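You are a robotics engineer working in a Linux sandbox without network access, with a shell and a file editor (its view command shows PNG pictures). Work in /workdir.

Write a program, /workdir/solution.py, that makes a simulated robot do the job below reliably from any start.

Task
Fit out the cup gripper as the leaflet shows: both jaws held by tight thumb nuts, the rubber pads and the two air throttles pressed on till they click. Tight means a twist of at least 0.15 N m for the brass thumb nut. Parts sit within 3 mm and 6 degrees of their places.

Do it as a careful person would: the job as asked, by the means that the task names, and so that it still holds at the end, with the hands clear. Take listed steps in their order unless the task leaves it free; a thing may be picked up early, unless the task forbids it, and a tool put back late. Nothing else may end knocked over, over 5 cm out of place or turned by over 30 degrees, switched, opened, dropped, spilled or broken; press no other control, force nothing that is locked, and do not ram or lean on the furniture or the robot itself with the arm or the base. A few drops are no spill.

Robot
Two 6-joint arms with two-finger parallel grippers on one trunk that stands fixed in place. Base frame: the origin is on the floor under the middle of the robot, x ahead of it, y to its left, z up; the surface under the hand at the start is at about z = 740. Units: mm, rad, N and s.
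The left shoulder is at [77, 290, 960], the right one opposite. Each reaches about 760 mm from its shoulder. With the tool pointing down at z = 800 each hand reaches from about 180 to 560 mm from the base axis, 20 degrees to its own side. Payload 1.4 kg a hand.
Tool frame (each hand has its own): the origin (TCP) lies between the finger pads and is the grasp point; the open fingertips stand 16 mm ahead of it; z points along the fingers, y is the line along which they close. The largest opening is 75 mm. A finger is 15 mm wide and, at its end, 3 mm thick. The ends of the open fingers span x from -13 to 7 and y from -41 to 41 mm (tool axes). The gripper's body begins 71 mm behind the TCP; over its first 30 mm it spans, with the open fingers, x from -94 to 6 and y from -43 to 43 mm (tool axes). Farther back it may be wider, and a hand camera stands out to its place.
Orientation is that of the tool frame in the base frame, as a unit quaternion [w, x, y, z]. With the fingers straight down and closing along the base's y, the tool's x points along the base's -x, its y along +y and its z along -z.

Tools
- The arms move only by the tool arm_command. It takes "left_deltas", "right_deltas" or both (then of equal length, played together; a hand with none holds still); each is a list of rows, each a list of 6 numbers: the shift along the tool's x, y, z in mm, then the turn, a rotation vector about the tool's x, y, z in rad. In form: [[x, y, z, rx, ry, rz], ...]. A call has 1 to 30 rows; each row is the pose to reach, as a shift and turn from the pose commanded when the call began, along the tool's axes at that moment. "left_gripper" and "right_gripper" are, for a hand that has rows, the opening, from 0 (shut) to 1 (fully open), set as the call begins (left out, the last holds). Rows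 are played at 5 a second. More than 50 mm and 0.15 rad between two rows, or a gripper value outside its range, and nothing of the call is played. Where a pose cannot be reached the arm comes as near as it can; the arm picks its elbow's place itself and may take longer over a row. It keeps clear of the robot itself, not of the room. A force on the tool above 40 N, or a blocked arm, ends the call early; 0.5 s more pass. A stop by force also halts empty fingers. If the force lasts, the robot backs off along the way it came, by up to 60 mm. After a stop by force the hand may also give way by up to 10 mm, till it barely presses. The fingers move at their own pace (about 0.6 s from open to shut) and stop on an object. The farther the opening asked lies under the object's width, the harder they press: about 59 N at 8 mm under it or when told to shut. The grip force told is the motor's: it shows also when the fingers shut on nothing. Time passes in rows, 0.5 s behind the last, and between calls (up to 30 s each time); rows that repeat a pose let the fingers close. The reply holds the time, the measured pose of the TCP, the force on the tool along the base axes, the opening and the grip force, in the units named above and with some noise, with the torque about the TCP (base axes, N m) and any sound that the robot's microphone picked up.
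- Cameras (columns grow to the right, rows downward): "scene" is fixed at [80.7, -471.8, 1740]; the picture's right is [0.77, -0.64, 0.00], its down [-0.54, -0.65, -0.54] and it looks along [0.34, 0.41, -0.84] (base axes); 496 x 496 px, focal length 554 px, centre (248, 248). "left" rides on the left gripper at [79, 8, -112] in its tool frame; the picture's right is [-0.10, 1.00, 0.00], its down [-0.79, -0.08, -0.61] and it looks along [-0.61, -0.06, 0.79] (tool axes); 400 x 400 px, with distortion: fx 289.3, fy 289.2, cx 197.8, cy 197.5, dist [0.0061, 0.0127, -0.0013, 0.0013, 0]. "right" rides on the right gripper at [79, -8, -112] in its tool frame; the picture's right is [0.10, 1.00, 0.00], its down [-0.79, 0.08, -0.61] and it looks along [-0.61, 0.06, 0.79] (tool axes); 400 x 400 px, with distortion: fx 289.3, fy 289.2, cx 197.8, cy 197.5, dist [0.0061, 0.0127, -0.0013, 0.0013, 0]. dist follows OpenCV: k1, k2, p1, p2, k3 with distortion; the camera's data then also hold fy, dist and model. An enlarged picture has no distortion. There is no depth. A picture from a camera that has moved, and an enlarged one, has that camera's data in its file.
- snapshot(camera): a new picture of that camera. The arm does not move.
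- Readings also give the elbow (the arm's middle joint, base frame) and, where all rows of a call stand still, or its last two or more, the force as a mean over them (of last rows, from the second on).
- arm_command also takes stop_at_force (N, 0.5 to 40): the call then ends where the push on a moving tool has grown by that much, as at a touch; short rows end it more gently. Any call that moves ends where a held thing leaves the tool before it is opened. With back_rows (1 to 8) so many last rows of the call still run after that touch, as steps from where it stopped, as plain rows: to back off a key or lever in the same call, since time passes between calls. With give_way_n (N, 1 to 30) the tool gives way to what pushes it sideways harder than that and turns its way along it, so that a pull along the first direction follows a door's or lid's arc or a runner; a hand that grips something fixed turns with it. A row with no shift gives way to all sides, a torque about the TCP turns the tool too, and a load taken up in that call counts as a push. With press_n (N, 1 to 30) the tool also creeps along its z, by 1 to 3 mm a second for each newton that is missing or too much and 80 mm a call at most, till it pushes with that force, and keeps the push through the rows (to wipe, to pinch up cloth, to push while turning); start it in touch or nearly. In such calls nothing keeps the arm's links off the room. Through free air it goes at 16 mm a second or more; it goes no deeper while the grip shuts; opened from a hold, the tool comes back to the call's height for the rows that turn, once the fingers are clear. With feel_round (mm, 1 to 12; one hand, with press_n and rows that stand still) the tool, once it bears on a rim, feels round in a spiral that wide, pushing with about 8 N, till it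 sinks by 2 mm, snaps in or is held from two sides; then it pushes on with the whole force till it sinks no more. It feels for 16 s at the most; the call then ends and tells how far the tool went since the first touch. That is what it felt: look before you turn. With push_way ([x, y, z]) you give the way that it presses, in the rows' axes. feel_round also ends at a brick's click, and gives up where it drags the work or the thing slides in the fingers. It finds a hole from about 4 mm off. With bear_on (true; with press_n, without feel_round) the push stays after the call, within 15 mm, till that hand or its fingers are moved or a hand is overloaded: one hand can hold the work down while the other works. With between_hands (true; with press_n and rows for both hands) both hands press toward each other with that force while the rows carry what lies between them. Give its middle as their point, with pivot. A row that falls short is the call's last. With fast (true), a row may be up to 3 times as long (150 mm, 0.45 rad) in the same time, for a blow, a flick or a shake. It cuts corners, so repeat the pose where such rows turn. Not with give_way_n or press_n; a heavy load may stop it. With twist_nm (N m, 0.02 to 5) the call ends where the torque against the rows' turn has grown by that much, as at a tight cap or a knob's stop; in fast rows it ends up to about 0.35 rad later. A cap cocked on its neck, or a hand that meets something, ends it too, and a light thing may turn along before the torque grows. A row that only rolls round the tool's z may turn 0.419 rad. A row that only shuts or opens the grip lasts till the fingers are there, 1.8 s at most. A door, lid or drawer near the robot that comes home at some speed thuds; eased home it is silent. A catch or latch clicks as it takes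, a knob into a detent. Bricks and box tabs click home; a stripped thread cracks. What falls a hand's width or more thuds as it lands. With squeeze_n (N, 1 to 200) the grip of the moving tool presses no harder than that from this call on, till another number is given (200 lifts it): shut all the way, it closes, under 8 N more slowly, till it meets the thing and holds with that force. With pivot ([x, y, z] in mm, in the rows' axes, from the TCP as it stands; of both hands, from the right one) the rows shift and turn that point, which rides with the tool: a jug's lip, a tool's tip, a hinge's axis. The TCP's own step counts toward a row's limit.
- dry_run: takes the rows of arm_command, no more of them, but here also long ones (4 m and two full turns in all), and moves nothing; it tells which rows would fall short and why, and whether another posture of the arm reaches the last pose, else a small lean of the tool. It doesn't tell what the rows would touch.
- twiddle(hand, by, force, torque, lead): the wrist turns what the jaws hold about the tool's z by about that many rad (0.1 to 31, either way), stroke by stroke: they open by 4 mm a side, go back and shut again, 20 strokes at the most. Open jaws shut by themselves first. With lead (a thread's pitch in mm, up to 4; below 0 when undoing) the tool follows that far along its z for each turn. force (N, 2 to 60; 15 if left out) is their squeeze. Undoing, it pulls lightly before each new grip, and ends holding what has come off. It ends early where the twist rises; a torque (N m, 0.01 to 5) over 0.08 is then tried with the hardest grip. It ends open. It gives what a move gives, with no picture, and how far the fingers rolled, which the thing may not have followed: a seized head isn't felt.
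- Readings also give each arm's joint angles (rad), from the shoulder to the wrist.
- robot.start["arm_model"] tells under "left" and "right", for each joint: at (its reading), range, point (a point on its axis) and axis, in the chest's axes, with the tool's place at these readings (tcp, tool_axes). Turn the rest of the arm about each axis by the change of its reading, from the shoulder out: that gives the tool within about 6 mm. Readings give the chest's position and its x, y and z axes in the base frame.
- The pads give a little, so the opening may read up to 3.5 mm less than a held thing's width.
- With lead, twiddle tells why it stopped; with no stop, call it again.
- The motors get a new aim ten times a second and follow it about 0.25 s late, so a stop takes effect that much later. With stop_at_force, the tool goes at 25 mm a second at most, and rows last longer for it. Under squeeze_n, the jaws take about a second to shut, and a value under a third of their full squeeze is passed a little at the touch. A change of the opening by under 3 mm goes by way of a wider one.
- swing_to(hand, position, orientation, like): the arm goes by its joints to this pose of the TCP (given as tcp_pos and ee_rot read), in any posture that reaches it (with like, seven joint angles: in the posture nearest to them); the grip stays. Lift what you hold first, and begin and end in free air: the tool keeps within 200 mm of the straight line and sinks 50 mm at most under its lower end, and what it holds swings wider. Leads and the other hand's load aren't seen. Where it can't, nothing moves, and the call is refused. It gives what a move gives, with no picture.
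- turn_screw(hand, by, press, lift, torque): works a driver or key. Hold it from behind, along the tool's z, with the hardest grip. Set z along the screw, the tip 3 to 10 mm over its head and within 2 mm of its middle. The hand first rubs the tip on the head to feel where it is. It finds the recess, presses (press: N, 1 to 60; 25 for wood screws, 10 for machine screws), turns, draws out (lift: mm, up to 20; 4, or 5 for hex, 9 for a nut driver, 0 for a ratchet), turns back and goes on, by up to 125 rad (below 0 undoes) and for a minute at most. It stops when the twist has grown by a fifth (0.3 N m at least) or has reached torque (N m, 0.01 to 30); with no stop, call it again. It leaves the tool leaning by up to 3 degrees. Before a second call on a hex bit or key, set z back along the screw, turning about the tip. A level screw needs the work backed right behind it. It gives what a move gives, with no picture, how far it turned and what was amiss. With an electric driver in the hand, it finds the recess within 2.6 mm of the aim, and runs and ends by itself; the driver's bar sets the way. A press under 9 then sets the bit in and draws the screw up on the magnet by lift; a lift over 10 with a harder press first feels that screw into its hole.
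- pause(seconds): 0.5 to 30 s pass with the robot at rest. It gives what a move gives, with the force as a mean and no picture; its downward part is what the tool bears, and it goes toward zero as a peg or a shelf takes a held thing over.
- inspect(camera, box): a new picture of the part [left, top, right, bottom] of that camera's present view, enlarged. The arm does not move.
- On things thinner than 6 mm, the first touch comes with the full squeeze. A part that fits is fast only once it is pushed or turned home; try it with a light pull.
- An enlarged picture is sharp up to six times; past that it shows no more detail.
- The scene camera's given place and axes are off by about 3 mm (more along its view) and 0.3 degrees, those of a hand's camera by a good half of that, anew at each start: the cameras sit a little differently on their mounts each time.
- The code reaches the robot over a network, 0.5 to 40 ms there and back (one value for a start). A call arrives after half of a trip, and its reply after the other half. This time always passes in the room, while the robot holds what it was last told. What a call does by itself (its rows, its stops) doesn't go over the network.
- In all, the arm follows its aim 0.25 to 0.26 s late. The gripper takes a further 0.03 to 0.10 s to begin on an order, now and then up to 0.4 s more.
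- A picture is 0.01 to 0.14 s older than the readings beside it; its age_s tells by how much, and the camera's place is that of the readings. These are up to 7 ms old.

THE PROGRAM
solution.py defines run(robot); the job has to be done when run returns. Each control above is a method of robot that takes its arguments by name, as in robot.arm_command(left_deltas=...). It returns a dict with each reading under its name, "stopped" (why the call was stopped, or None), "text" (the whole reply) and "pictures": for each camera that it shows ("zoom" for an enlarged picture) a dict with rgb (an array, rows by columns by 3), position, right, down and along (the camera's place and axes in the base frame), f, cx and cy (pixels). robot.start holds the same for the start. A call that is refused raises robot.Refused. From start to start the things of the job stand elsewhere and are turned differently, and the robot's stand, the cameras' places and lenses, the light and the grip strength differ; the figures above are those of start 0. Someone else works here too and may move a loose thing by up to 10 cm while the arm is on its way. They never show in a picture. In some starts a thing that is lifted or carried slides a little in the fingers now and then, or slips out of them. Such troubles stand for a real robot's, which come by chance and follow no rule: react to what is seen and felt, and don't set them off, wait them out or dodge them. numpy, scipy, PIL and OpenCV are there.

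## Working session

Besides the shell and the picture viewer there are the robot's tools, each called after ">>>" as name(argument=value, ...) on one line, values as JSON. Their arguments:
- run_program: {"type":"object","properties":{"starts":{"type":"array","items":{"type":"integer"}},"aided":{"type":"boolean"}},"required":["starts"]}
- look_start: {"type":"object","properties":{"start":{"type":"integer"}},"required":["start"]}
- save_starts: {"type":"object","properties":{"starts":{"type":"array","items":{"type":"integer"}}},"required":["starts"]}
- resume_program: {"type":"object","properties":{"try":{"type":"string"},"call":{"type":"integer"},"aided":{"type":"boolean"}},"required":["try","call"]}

Start 0 reads:
clock: 0.0
left_tcp_pos: [310.0, 126.1, 993.8]
left_ee_rot: [0.002, 0.001, 1.0, 0.001]
left_force: [-0.4, -0.6, 0.5]
left_torque: [-0.02, 0.01, -0.02]
left_width: 74.9
left_grasp_force: 0.1
left_joint angles: [0.536, 0.265, 0.0, 1.468, 1.407, 1.576, 0.536]
left_elbow: [138.3, 252.5, 1216.9]
right_tcp_pos: [294.7, -155.3, 993.6]
right_ee_rot: [-0.002, 0.0, 1.0, 0.001]
right_force: [-0.1, -0.2, -0.4]
right_torque: [-0.01, -0.02, 0.01]
right_width: 74.7
right_grasp_force: 0.0
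right_joint angles: [0.476, 0.161, 0.0, 1.597, 1.384, 1.567, 0.476]
right_elbow: [113.7, -270.1, 1220.9]
chest position: [-0.2, 0.2, 959.9]
chest axes: [[1.0, 0.0, 0.0], [0.0, 1.0, 0.0], [0.0, 0.0, 1.0]]
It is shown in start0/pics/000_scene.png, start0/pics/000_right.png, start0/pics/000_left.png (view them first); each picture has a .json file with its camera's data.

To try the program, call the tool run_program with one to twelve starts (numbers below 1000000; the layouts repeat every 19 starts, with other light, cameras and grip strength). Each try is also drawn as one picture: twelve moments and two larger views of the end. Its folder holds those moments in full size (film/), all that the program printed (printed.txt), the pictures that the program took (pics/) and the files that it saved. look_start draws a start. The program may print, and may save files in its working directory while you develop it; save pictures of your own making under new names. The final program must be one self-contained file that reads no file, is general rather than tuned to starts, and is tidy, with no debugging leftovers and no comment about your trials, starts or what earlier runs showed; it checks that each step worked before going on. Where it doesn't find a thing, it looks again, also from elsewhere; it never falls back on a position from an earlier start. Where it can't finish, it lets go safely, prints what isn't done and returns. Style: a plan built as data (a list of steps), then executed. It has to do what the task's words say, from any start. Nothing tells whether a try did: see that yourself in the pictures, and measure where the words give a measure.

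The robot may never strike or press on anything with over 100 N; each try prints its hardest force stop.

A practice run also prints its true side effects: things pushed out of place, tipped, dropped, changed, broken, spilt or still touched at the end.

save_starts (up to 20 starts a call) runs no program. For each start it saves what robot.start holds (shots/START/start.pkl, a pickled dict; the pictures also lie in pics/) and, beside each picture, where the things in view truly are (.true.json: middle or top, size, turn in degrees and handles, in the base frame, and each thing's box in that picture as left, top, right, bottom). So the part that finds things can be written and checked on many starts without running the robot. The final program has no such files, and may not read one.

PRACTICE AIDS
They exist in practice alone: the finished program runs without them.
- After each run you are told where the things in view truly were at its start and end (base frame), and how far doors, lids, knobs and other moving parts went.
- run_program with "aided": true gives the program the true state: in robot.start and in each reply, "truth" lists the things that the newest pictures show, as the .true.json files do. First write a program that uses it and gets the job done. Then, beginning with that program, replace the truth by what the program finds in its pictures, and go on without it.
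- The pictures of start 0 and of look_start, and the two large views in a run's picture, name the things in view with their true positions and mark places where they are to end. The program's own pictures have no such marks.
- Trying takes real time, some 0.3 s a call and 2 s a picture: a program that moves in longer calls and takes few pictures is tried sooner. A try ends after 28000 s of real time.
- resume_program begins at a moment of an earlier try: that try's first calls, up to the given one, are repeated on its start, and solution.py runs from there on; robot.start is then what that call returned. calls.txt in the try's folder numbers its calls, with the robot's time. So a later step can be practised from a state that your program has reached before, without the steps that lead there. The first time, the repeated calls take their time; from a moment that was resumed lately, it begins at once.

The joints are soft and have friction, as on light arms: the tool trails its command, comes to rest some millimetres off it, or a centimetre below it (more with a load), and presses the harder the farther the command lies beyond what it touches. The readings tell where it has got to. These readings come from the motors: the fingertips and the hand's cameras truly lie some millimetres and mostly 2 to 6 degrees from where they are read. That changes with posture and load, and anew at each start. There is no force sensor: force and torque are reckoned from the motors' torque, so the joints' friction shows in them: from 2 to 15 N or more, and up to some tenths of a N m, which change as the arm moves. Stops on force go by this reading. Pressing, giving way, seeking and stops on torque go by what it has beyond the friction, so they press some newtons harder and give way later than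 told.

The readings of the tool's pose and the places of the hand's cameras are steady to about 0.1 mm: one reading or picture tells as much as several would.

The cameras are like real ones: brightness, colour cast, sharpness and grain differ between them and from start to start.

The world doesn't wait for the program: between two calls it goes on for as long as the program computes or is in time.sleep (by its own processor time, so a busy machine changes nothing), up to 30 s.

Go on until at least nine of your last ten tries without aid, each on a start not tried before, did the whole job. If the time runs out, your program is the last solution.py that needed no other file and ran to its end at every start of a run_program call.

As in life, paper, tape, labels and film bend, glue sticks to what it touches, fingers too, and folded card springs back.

```bash
cd /workdir; ls -laR . | head -50; cat start0/pics/*.json; nproc; free -g; python3 -V
```

```text
.:
total 16
drwxr-xr-x  4 agent agent 4096 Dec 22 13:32 .
drwxr-xr-x 22 root  root  4096 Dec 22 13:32 ..
drwxr-xr-x  2 agent agent 4096 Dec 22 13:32 pics
drwxr-xr-x  3 agent agent 4096 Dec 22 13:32 start0

./pics:
total 8
drwxr-xr-x 2 agent agent 4096 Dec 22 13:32 .
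drwxr-xr-x 4 agent agent 4096 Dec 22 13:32 ..

./start0:
total 12
drwxr-xr-x 3 agent agent 4096 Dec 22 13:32 .
drwxr-xr-x 4 agent agent 4096 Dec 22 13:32 ..
drwxr-xr-x 2 agent agent 4096 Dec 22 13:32 pics

./start0/pics:
total 708
drwxr-xr-x 2 agent agent   4096 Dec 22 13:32 .
drwxr-xr-x 3 agent agent   4096 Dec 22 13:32 ..
-rw-r--r-- 1 agent agent    274 Jan  1  1970 000_left.json
-rw-r--r-- 1 agent agent 186066 Jan  1  1970 000_left.png
-rw-r--r-- 1 agent agent    273 Jan  1  1970 000_right.json
-rw-r--r-- 1 agent agent 188571 Jan  1  1970 000_right.png
-rw-r--r-- 1 agent agent    196 Jan  1  1970 000_scene.json
-rw-r--r-- 1 agent agent 322628 Jan  1  1970 000_scene.png
{"position": [229.7, 133.6, 1106.3], "right": [0.1004, 0.995, 0.0026], "down": [0.7846, -0.0808, 0.6147], "along": [0.6118, -0.0597, -0.7888], "f": 289.3, "cx": 197.8, "cy": 197.5, "fy": 289.2, "dist": [0.0061, 0.0127, -0.0013, 0.0013, 0], "model": "radial", "age_s": 0.029}{"position": [215.8, -163.0, 1106.7], "right": [-0.097, 0.9953, 0.0023], "down": [0.7892, 0.0756, 0.6095], "along": [0.6065, 0.0609, -0.7928], "f": 289.3, "cx": 197.8, "cy": 197.5, "fy": 289.2, "dist": [0.0061, 0.0127, -0.0013, 0.0013, 0], "model": "radial", "age_s": 0.04}{"position": [80.7, -471.8, 1740.0], "right": [0.7657, -0.6432, 0.0], "down": [-0.5429, -0.6463, -0.5363], "along": [0.3449, 0.4106, -0.8441], "f": 553.6, "cx": 248.0, "cy": 248.0, "age_s": 0.077}2
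               total        used        free      shared  buff/cache   available
Mem:               3           0           3           0           0           3
Swap:              0           0           0
Python 3.13.15
```

View /workdir/start0/pics/000_scene.png

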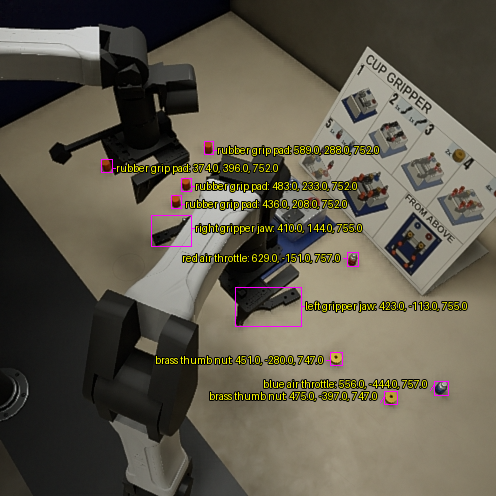

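View /workdir/start0/pics/000_right.png

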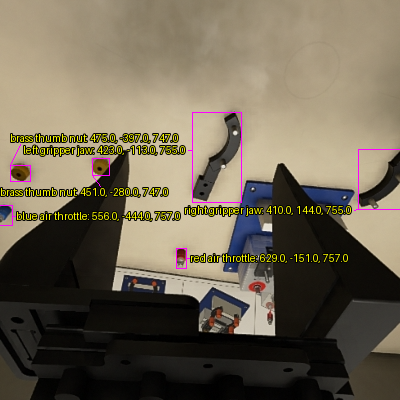

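View /workdir/start0/pics/000_left.png

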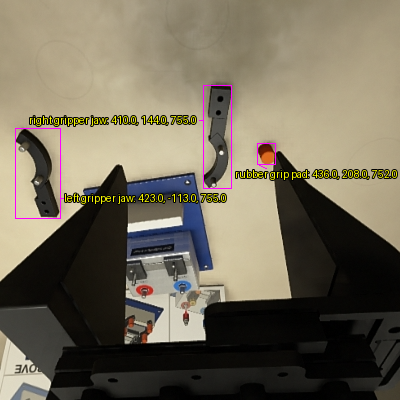

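>>> save_starts(starts=[0,1,2,3,4,5,6,7,8,9,10,11,12,13,14,15,16,17,18,19])

```text
shots/0: start.pkl, pics/000_scene.true.json, pics/000_right.true.json, pics/000_left.true.json
shots/1: start.pkl, pics/000_scene.true.json, pics/000_right.true.json, pics/000_left.true.json
shots/2: start.pkl, pics/000_scene.true.json, pics/000_right.true.json, pics/000_left.true.json
shots/3: start.pkl, pics/000_scene.true.json, pics/000_right.true.json, pics/000_left.true.json
shots/4: start.pkl, pics/000_scene.true.json, pics/000_right.true.json, pics/000_left.true.json
shots/5: start.pkl, pics/000_scene.true.json, pics/000_right.true.json, pics/000_left.true.json
shots/6: start.pkl, pics/000_scene.true.json, pics/000_right.true.json, pics/000_left.true.json
shots/7: start.pkl, pics/000_scene.true.json, pics/000_right.true.json, pics/000_left.true.json
shots/8: start.pkl, pics/000_scene.true.json, pics/000_right.true.json, pics/000_left.true.json
shots/9: start.pkl, pics/000_scene.true.json, pics/000_right.true.json, pics/000_left.true.json
shots/10: start.pkl, pics/000_scene.true.json, pics/000_right.true.json, pics/000_left.true.json
shots/11: start.pkl, pics/000_scene.true.json, pics/000_right.true.json, pics/000_left.true.json
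shots/12: start.pkl, pics/000_scene.true.json, pics/000_right.true.json, pics/000_left.true.json
shots/13: start.pkl, pics/000_scene.true.json, pics/000_right.true.json, pics/000_left.true.json
shots/14: start.pkl, pics/000_scene.true.json, pics/000_right.true.json, pics/000_left.true.json
shots/15: start.pkl, pics/000_scene.true.json, pics/000_right.true.json, pics/000_left.true.json
shots/16: start.pkl, pics/000_scene.true.json, pics/000_right.true.json, pics/000_left.true.json
shots/17: start.pkl, pics/000_scene.true.json, pics/000_right.true.json, pics/000_left.true.json
shots/18: start.pkl, pics/000_scene.true.json, pics/000_right.true.json, pics/000_left.true.json
shots/19: start.pkl, pics/000_scene.true.json, pics/000_right.true.json, pics/000_left.true.json
```

>>> look_start(start=1)

```text
clock: 0.0
left_tcp_pos: [241.1, 485.1, 992.7]
left_ee_rot: [0.0, -0.002, 1.0, 0.007]
left_force: [-0.2, -0.2, -0.5]
left_torque: [0.05, -0.02, 0.02]
left_width: 75.2
left_grasp_force: 0.1
left_joint angles: [-0.682, 0.066, 0.0, 1.709, 1.36, 1.583, -0.679]
left_elbow: [86.7, 323.7, 1223.2]
right_tcp_pos: [311.1, -120.1, 993.8]
right_ee_rot: [-0.001, 0.0, 1.0, 0.003]
right_force: [-0.2, 0.2, 0.6]
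right_torque: [-0.01, -0.02, 0.02]
right_width: 75.0
right_grasp_force: 0.1
right_joint angles: [0.545, 0.284, 0.0, 1.445, 1.412, 1.566, 0.546]
right_elbow: [138.5, -252.6, 1214.2]
chest position: [-0.0, 0.1, 960.0]
chest axes: [[1.0, 0.0, 0.0], [0.0, 1.0, 0.0], [0.0, 0.0, 1.0]]
pictures: runs/002_start1/pics/000_scene.png, runs/002_start1/pics/000_right.png, runs/002_start1/pics/000_left.png
```

```bash
cd /workdir; cat shots/0/pics/000_scene.true.json; echo; ls shots/0/pics; python3 -c "
import pickle
d=pickle.load(open('shots/0/start.pkl','rb'))
for k,v in d.items():
    if k=='pictures':
        for c,p in v.items(): print(c,{a:(b if a!='rgb' else b.shape) for a,b in p.items()})
    else: print(k,v)
"; pip list 2>/dev/null
```

```text
{"time_s": 0.0, "things": [{"name": "left gripper jaw", "centre": [423.0, -113.0, 755.0], "size": [35.0, 142.0, 30.0], "yaw": -101.0, "tilt": 0, "foot_top_z": [740.0, 770.0], "box": [235, 287, 301, 326]}, {"name": "right gripper jaw", "centre": [410.0, 144.0, 755.0], "size": [35.0, 142.0, 30.0], "yaw": 75.0, "tilt": 0, "foot_top_z": [740.0, 770.0], "box": [151, 215, 191, 246]}, {"name": "brass thumb nut", "centre": [451.0, -280.0, 747.0], "size": [21.0, 22.0, 14.0], "yaw": 2.0, "tilt": 0, "foot_top_z": [740.0, 754.0], "box": [330, 352, 342, 365]}, {"name": "brass thumb nut", "centre": [475.0, -397.0, 747.0], "size": [21.0, 22.0, 14.0], "yaw": 121.0, "tilt": 0, "foot_top_z": [740.0, 754.0], "box": [384, 391, 397, 404]}, {"name": "rubber grip pad", "centre": [374.0, 396.0, 752.0], "size": [20.0, 20.0, 25.0], "yaw": -85.0, "tilt": 0, "foot_top_z": [740.0, 765.0], "box": [101, 159, 112, 172]}, {"name": "rubber grip pad", "centre": [436.0, 208.0, 752.0], "size": [20.0, 20.0, 25.0], "yaw": -123.0, "tilt": 0, "foot_top_z": [740.0, 765.0], "box":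 [171, 195, 181, 208]}, {"name": "rubber grip pad", "centre": [483.0, 233.0, 752.0], "size": [20.0, 20.0, 25.0], "yaw": -88.0, "tilt": 0, "foot_top_z": [740.0, 765.0], "box": [181, 178, 191, 191]}, {"name": "rubber grip pad", "centre": [589.0, 288.0, 752.0], "size": [20.0, 20.0, 25.0], "yaw": 114.0, "tilt": 0, "foot_top_z": [740.0, 765.0], "box": [204, 141, 213, 154]}, {"name": "blue air throttle", "centre": [556.0, -444.0, 757.0], "size": [18.0, 18.0, 35.0], "yaw": -81.0, "tilt": 0, "foot_top_z": [740.0, 775.0], "box": [434, 381, 448, 395]}, {"name": "red air throttle", "centre": [629.0, -151.0, 757.0], "size": [18.0, 18.0, 35.0], "yaw": -8.0, "tilt": 0, "foot_top_z": [740.0, 775.0], "box": [347, 252, 358, 266]}]}
000_left.json
000_left.png
000_left.true.json
000_right.json
000_right.png
000_right.true.json
000_scene.json
000_scene.png
000_scene.true.json
stopped None
text clock: 0.0
left_tcp_pos: [310.0, 126.1, 993.8]
left_ee_rot: [0.002, 0.001, 1.0, 0.001]
left_force: [-0.4, -0.6, 0.5]
left_torque: [-0.02, 0.01, -0.02]
left_width: 74.9
left_grasp_force: 0.1
left_joint angles: [0.536, 0.265, 0.0, 1.468, 1.407, 1.576, 0.536]
left_elbow: [138.3, 252.5, 1216.9]
right_tcp_pos: [294.7, -155.3, 993.6]
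right_ee_rot: [-0.002, 0.0, 1.0, 0.001]
right_force: [-0.1, -0.2, -0.4]
right_torque: [-0.01, -0.02, 0.01]
right_width: 74.7
right_grasp_force: 0.0
right_joint angles: [0.476, 0.161, 0.0, 1.597, 1.384, 1.567, 0.476]
right_elbow: [113.7, -270.1, 1220.9]
chest position: [-0.2, 0.2, 959.9]
chest axes: [[1.0, 0.0, 0.0], [0.0, 1.0, 0.0], [0.0, 0.0, 1.0]]
clock 0.0
left_tcp_pos [310.0, 126.1, 993.8]
left_ee_rot [0.002, 0.001, 1.0, 0.001]
left_force [-0.4, -0.6, 0.5]
left_torque [-0.02, 0.01, -0.02]
left_width 74.9
left_grasp_force 0.1
left_joint angles [0.536, 0.265, 0.0, 1.468, 1.407, 1.576, 0.536]
left_elbow [138.3, 252.5, 1216.9]
right_tcp_pos [294.7, -155.3, 993.6]
right_ee_rot [-0.002, 0.0, 1.0, 0.001]
right_force [-0.1, -0.2, -0.4]
right_torque [-0.01, -0.02, 0.01]
right_width 74.7
right_grasp_force 0.0
right_joint angles [0.476, 0.161, 0.0, 1.597, 1.384, 1.567, 0.476]
right_elbow [113.7, -270.1, 1220.9]
chest position [-0.2, 0.2, 959.9]
chest axes [[1.0, 0.0, 0.0], [0.0, 1.0, 0.0], [0.0, 0.0, 1.0]]
scene {'position': array([  80.7, -471.8, 1740. ]), 'right': array([ 0.7657, -0.6432,  0.    ]), 'down': array([-0.5429, -0.6463, -0.5363]), 'along': array([ 0.3449,  0.4106, -0.8441]), 'f': 553.6, 'cx': 248.0, 'cy': 248.0, 'age_s': 0.077, 'rgb': (496, 496, 3)}
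right {'position': array([ 215.8, -163. , 1106.7]), 'right': array([-0.097 ,  0.9953,  0.0023]), 'down': array([0.7892, 0.0756, 0.6095]), 'along': array([ 0.6065,  0.0609, -0.7928]), 'f': 289.3, 'cx': 197.8, 'cy': 197.5, 'fy': 289.2, 'dist': array([ 0.0061,  0.0127, -0.0013,  0.0013,  0.    ]), 'model': 'radial', 'age_s': 0.04, 'rgb': (400, 400, 3)}
left {'position': array([ 229.7,  133.6, 1106.3]), 'right': array([0.1004, 0.995 , 0.0026]), 'down': array([ 0.7846, -0.0808,  0.6147]), 'along': array([ 0.6118, -0.0597, -0.7888]), 'f': 289.3, 'cx': 197.8, 'cy': 197.5, 'fy': 289.2, 'dist': array([ 0.0061,  0.0127, -0.0013,  0.0013,  0.    ]), 'model': 'radial', 'age_s': 0.029, 'rgb': (400, 400, 3)}
arm_model {'left': {'at': [0.53669, 0.26616, 0.0, 1.46695, 1.40604, 1.57516, 0.53512], 'range': [[-2.58309, 3.01942], [-1.53589, 2.05949], [0.0, 0.0], [0.03491, 3.05433], [-1.53589, 1.53589], [0.03491, 3.10669], [-2.05949, 2.05949]], 'point': [[60.0, 300.0, -40.9], [77.2, 289.8, 0.0], [77.2, 289.8, 0.0], [136.8, 254.3, 254.7], [353.0, 125.7, 274.3], [387.1, 105.4, 200.4], [353.3, 125.7, 165.0]], 'axis': [[0.0, 0.0, -1.0], [0.5113, 0.8594, 0.0], [0.0, 0.0, 0.0], [0.5113, 0.8594, 0.0], [0.5113, 0.8594, 0.0], [0.8594, -0.5113, 0.0025], [-0.0044, -0.0025, 1.0]], 'slides': [False, False, False, False, False, False, False], 'tcp': [309.9, 126.1, 33.8], 'tool_axes': [[-1.0, 0.0015, -0.0044], [0.0015, 1.0, 0.0025], [0.0044, 0.0025, -1.0]]}, 'right': {'at': [0.477, 0.16127, 0.0, 1.5975, 1.3844, 1.56731, 0.4763], 'range': [[-2.58309, 3.01942], [-1.53589, 2.05949], [0.0, 0.0], [0.03491, 3.05433], [-1.53589, 1.53589], [0.03491, 3.10669], [-2.05949, 2.05949]], 'point': [[60.0, -300.0, -40.9], [77.8, -290.8, 0.0], [77.8, -290.8, 0.0], [115.4, -271.3, 260.6], [339.2, -155.7, 273.8], [374.2, -137.6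, 199.7], [339.0, -155.7, 164.5]], 'axis': [[0.0, 0.0, 1.0], [-0.4591, 0.8884, 0.0], [0.0, 0.0, 0.0], [-0.4591, 0.8884, 0.0], [-0.4591, 0.8884, 0.0], [-0.8884, -0.4591, 0.0015], [-0.0029, 0.0024, -1.0]], 'slides': [False, False, False, False, False, False, False], 'tcp': [294.6, -155.4, 33.6], 'tool_axes': [[-1.0, -0.0007, 0.0029], [-0.0007, 1.0, 0.0024], [-0.0029, 0.0024, -1.0]]}}
```

View /workdir/runs/002_start1/pics/000_scene.png

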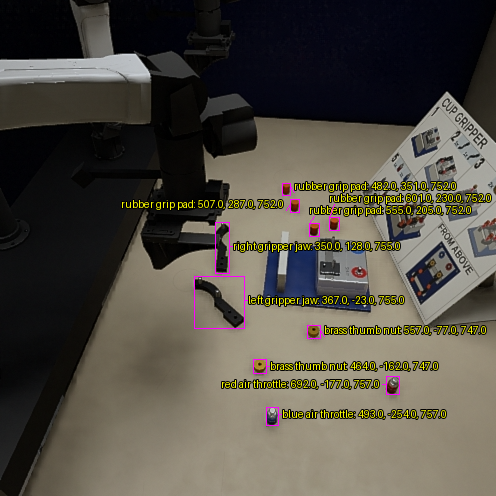

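```bash
cd /workdir; cat > solution.py <<'E'
def run(robot):
    for box in ([380,90,496,206],[360,150,460,250],[400,160,496,256],[400,230,496,326],[255,215,380,340],[300,225,383,308],[180,215,300,335],[270,170,353,253],[240,320,410,440]):
        r=robot.inspect(camera="scene",box=box)
        print(r["text"], r["pictures"]["zoom"]["rgb"].shape)
E
cat > /tmp/mont.py <<'E'
import sys,cv2,numpy as np
out=sys.argv[1]; n=int(sys.argv[2]); sz=int(sys.argv[3]); fs=sys.argv[4:]
ims=[]
for f in fs:
    im=cv2.imread(f); h,w=im.shape[:2]; s=sz/max(h,w)
    im=cv2.resize(im,(round(w*s),round(h*s)),interpolation=cv2.INTER_AREA if s<1 else cv2.INTER_CUBIC)
    c=np.zeros((sz,sz,3),np.uint8); c[:im.shape[0],:im.shape[1]]=im
    cv2.putText(c,'/'.join(f.split('/')[-3:]).replace('/pics','').replace('.png','')[-34:],(2,12),0,0.4,(0,255,0),1)
    ims.append(c)
while len(ims)%n: ims.append(np.zeros((sz,sz,3),np.uint8))
cv2.imwrite(out,np.vstack([np.hstack(ims[i:i+n]) for i in range(0,len(ims),n)]))
E
mkdir -p dev; cp /tmp/mont.py dev/
python3 dev/mont.py /tmp/a.png 4 400 $(for i in $(seq 0 11); do echo shots/$i/pics/000_scene.png; done)
python3 dev/mont.py /tmp/b.png 4 400 $(for i in $(seq 12 19); do echo shots/$i/pics/000_scene.png; done)
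```

```text
(no output)
```

>>> run_program(starts=[1], aided=true)

```text
start 1: the program ran to its end; ended at 0 s after 9 calls; force stops 0; side effects: none; picture: runs/003_start1/film.png
truly, at the start (base frame, mm): left gripper jaw middle [367.0, -23.0, 755.0], turned -131.0 degrees; right gripper jaw middle [350.0, 128.0, 755.0], turned -175.0 degrees; brass thumb nut middle [557.0, -77.0, 747.0], turned 163.0 degrees; brass thumb nut middle [464.0, -162.0, 747.0], turned 153.0 degrees; rubber grip pad middle [482.0, 351.0, 752.0], turned 4.0 degrees; rubber grip pad middle [555.0, 205.0, 752.0], turned -83.0 degrees; rubber grip pad middle [507.0, 287.0, 752.0], turned -52.0 degrees; rubber grip pad middle [601.0, 230.0, 752.0], turned 147.0 degrees; blue air throttle middle [493.0, -254.0, 757.0], turned 172.0 degrees; red air throttle middle [692.0, -177.0, 757.0], turned 103.0 degrees
truly, at the end (base frame, mm): left gripper jaw middle [367.0, -23.0, 755.0], turned -131.0 degrees; right gripper jaw middle [350.0, 128.0, 755.0], turned -175.0 degrees; brass thumb nut middle [557.0, -77.0, 747.0], turned 163.0 degrees; brass thumb nut middle [464.0, -162.0, 747.0], turned 153.0 degrees; rubber grip pad middle [482.0, 351.0, 752.0], turned 4.0 degrees; rubber grip pad middle [555.0, 205.0, 752.0], turned -83.0 degrees; rubber grip pad middle [507.0, 287.0, 752.0], turned -52.0 degrees; rubber grip pad middle [601.0, 230.0, 752.0], turned 147.0 degrees; blue air throttle middle [493.0, -254.0, 757.0], turned 172.0 degrees; red air throttle middle [692.0, -177.0, 757.0], turned 103.0 degrees
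4.28 times; it has an f, cx and cy of its own (496, 496, 3)
4.96 times; it has an f, cx and cy of its own (496, 496, 3)
5.17 times; it has an f, cx and cy of its own (496, 496, 3)
5.17 times; it has an f, cx and cy of its own (496, 496, 3)
3.97 times; it has an f, cx and cy of its own (496, 496, 3)
5.98 times; it has an f, cx and cy of its own (496, 496, 3)
4.13 times; it has an f, cx and cy of its own (496, 496, 3)
5.98 times; it has an f, cx and cy of its own (496, 496, 3)
2.92 times; it has an f, cx and cy of its own (496, 496, 3)
```

View /tmp/a.png

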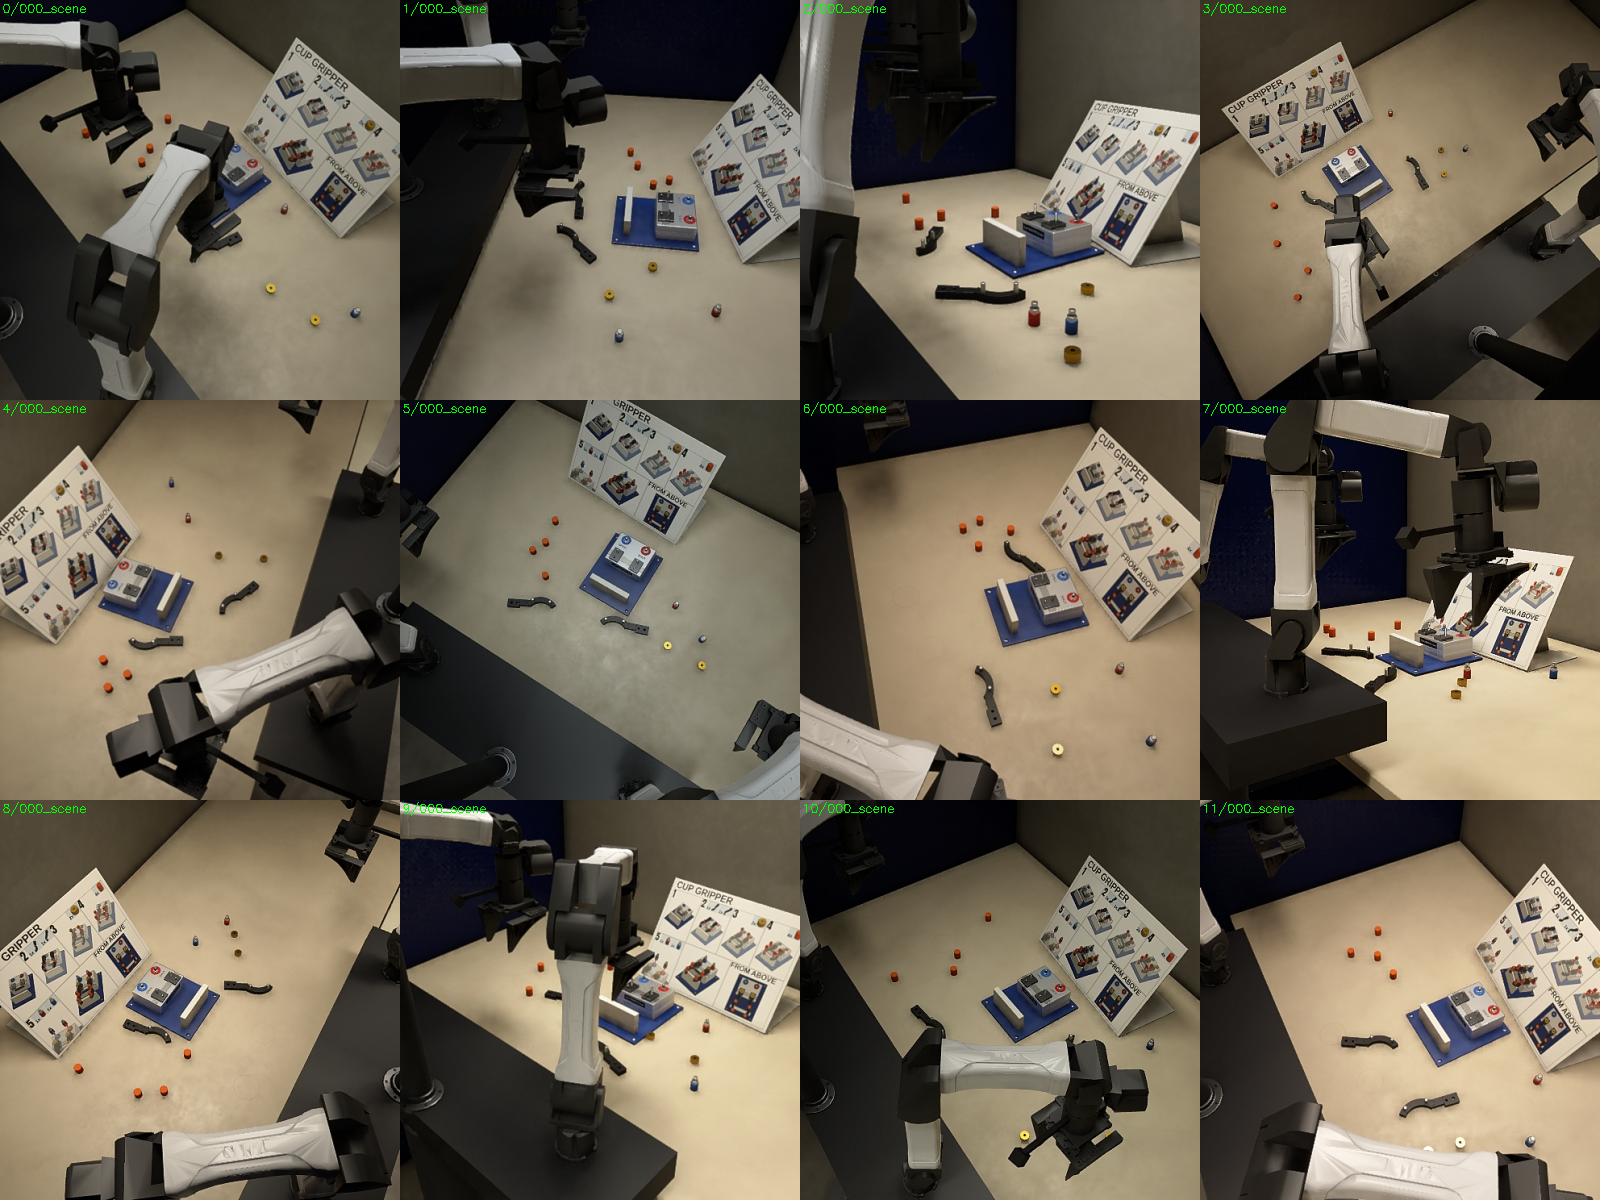

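View /tmp/b.png

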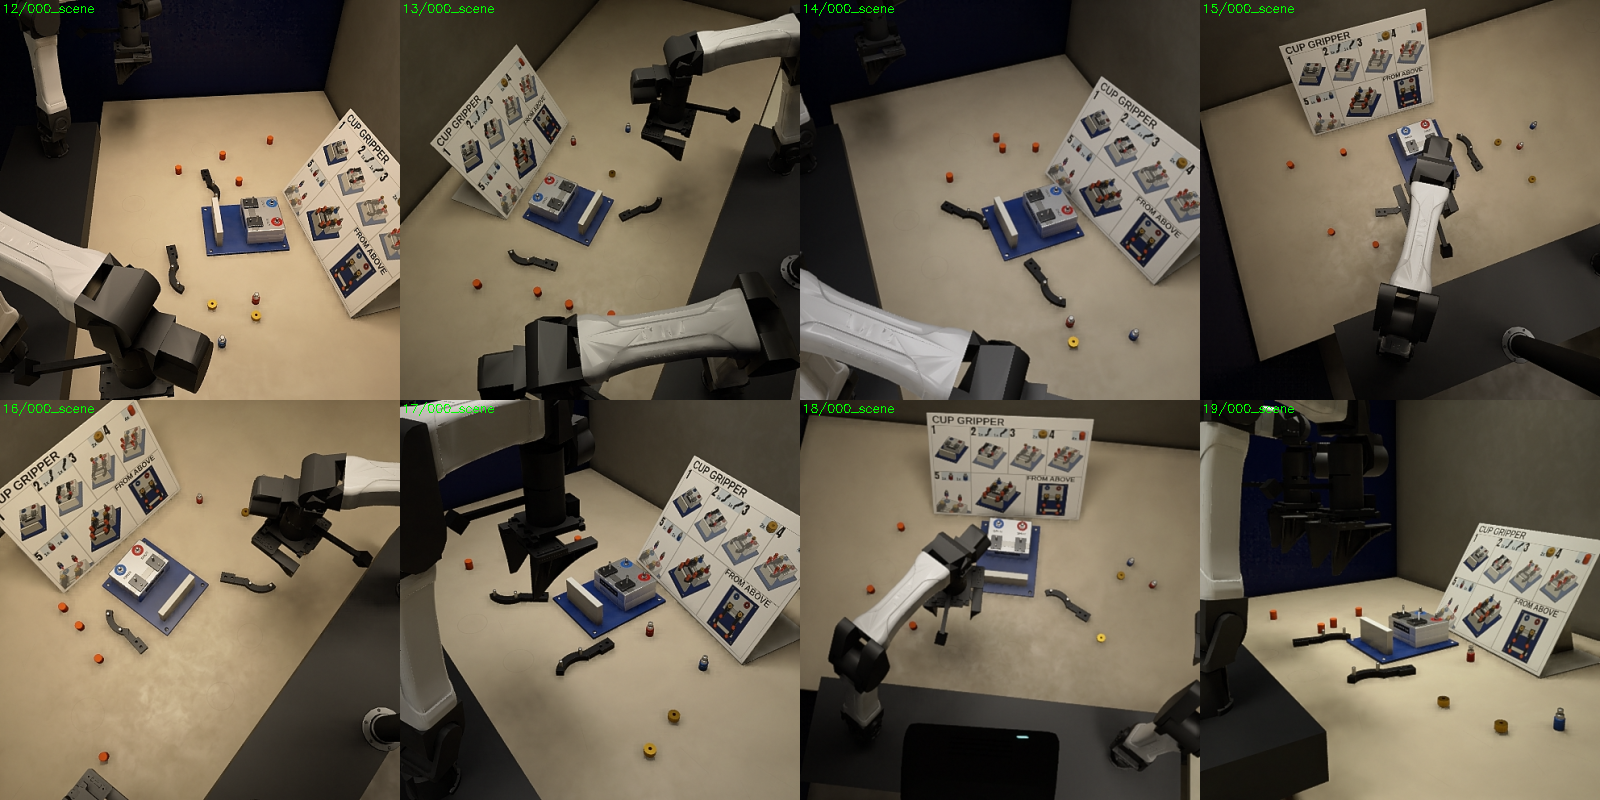

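```bash
cd /workdir; ls runs/003_start1 runs/003_start1/pics; python3 dev/mont.py /tmp/a.png 3 496 runs/003_start1/pics/*zoom*.png; cat runs/003_start1/pics/001*.json | head -c 600; cat > solution.py <<'E'
def run(robot):
    for box in ([155,30,215,90],[205,30,265,90],[255,35,315,95],[305,35,365,95],[155,80,215,140],[210,80,280,150],[280,85,350,155],[215,135,305,225],[215,165,305,255]):
        r=robot.inspect(camera="scene",box=box)
        print(r["text"], r["pictures"]["zoom"]["rgb"].shape)
E
```

```text
runs/003_start1:
calls.txt
film
film.png
pics
printed.txt
solution.py

runs/003_start1/pics:
000_left.json
000_left.png
000_right.json
000_right.png
000_scene.json
000_scene.png
001_zoom.json
001_zoom.png
002_zoom.json
002_zoom.png
003_zoom.json
003_zoom.png
004_zoom.json
004_zoom.png
005_zoom.json
005_zoom.png
006_zoom.json
006_zoom.png
007_zoom.json
007_zoom.png
008_zoom.json
008_zoom.png
009_zoom.json
009_zoom.png
{"position": [490.2, -592.7, 1463.9], "right": [0.9934, 0.1151, 0.0], "down": [0.0807, -0.6965, -0.713], "along": [-0.082, 0.7083, -0.7011], "f": 1968.1, "cx": -564.4, "cy": 675.6, "age_s": 0.107}
```

View /tmp/a.png

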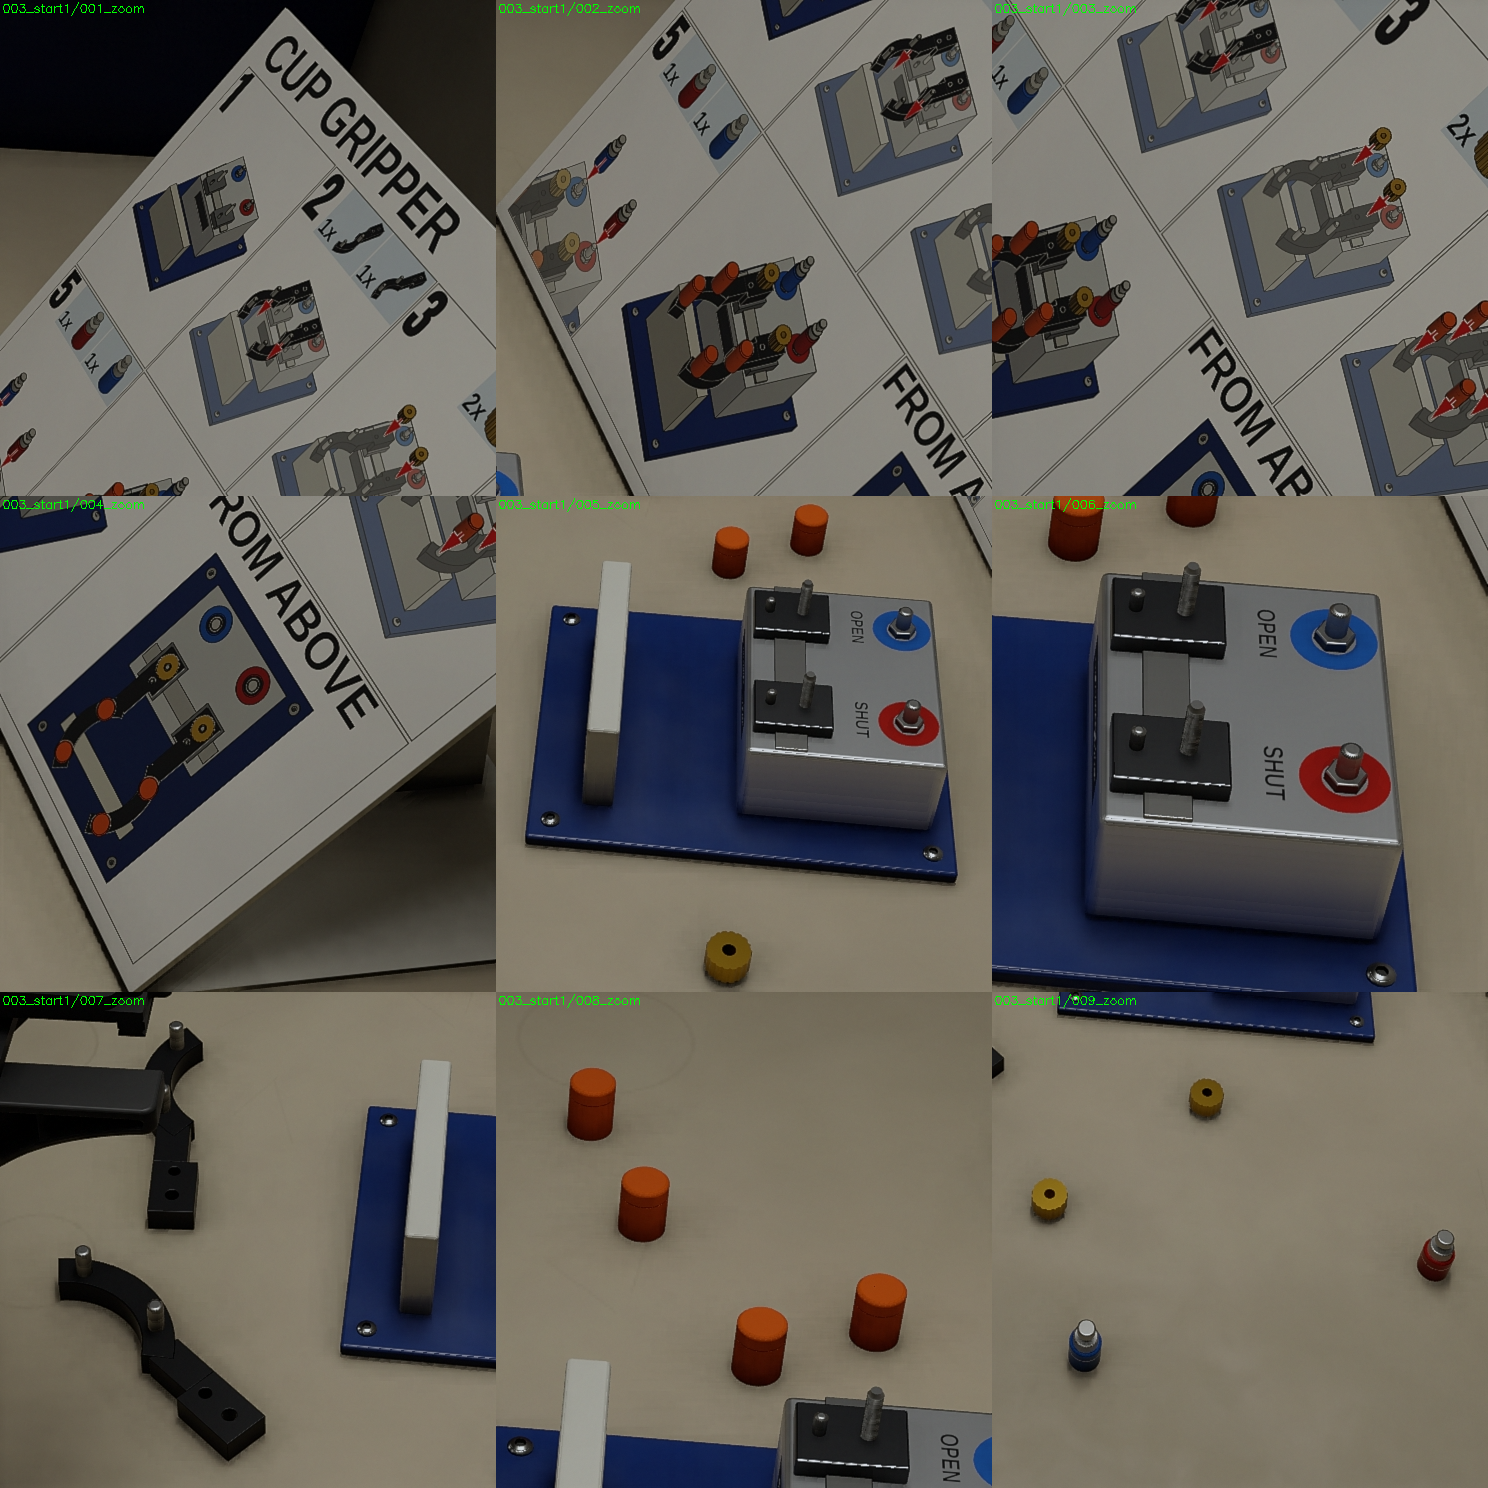

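>>> run_program(starts=[18], aided=true)

```text
start 18: the program ran to its end; ended at 0 s after 9 calls; force stops 0; side effects: none; picture: runs/004_start18/film.png
truly, at the start (base frame, mm): left gripper jaw middle [447.0, -158.0, 755.0], turned 153.0 degrees; right gripper jaw middle [453.0, 125.0, 755.0], turned -55.0 degrees; brass thumb nut middle [358.0, -253.0, 747.0], turned 9.0 degrees; brass thumb nut middle [543.0, -300.0, 747.0], turned 91.0 degrees; rubber grip pad middle [427.0, 383.0, 752.0], turned 132.0 degrees; rubber grip pad middle [337.0, 251.0, 752.0], turned -169.0 degrees; rubber grip pad middle [622.0, 331.0, 752.0], turned 117.0 degrees; rubber grip pad middle [476.0, 271.0, 752.0], turned -85.0 degrees; blue air throttle middle [585.0, -324.0, 757.0], turned 4.0 degrees; red air throttle middle [525.0, -388.0, 757.0], turned 141.0 degrees
truly, at the end (base frame, mm): left gripper jaw middle [447.0, -158.0, 755.0], turned 153.0 degrees; right gripper jaw middle [453.0, 125.0, 755.0], turned -55.0 degrees; brass thumb nut middle [358.0, -253.0, 747.0], turned 9.0 degrees; brass thumb nut middle [543.0, -300.0, 747.0], turned 91.0 degrees; rubber grip pad middle [427.0, 383.0, 752.0], turned 132.0 degrees; rubber grip pad middle [337.0, 251.0, 752.0], turned -169.0 degrees; rubber grip pad middle [622.0, 331.0, 752.0], turned 117.0 degrees; rubber grip pad middle [476.0, 271.0, 752.0], turned -85.0 degrees; blue air throttle middle [585.0, -324.0, 757.0], turned 4.0 degrees; red air throttle middle [525.0, -388.0, 757.0], turned 141.0 degrees
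8.27 times; it has an f, cx and cy of its own (496, 496, 3)
8.27 times; it has an f, cx and cy of its own (496, 496, 3)
8.27 times; it has an f, cx and cy of its own (496, 496, 3)
8.27 times; it has an f, cx and cy of its own (496, 496, 3)
8.27 times; it has an f, cx and cy of its own (496, 496, 3)
7.09 times; it has an f, cx and cy of its own (496, 496, 3)
7.09 times; it has an f, cx and cy of its own (496, 496, 3)
5.51 times; it has an f, cx and cy of its own (496, 496, 3)
5.51 times; it has an f, cx and cy of its own (496, 496, 3)
```

```bash
cd /workdir; python3 dev/mont.py /tmp/a.png 3 496 runs/004_start18/pics/*zoom*.png
```

```text
(no output)
```

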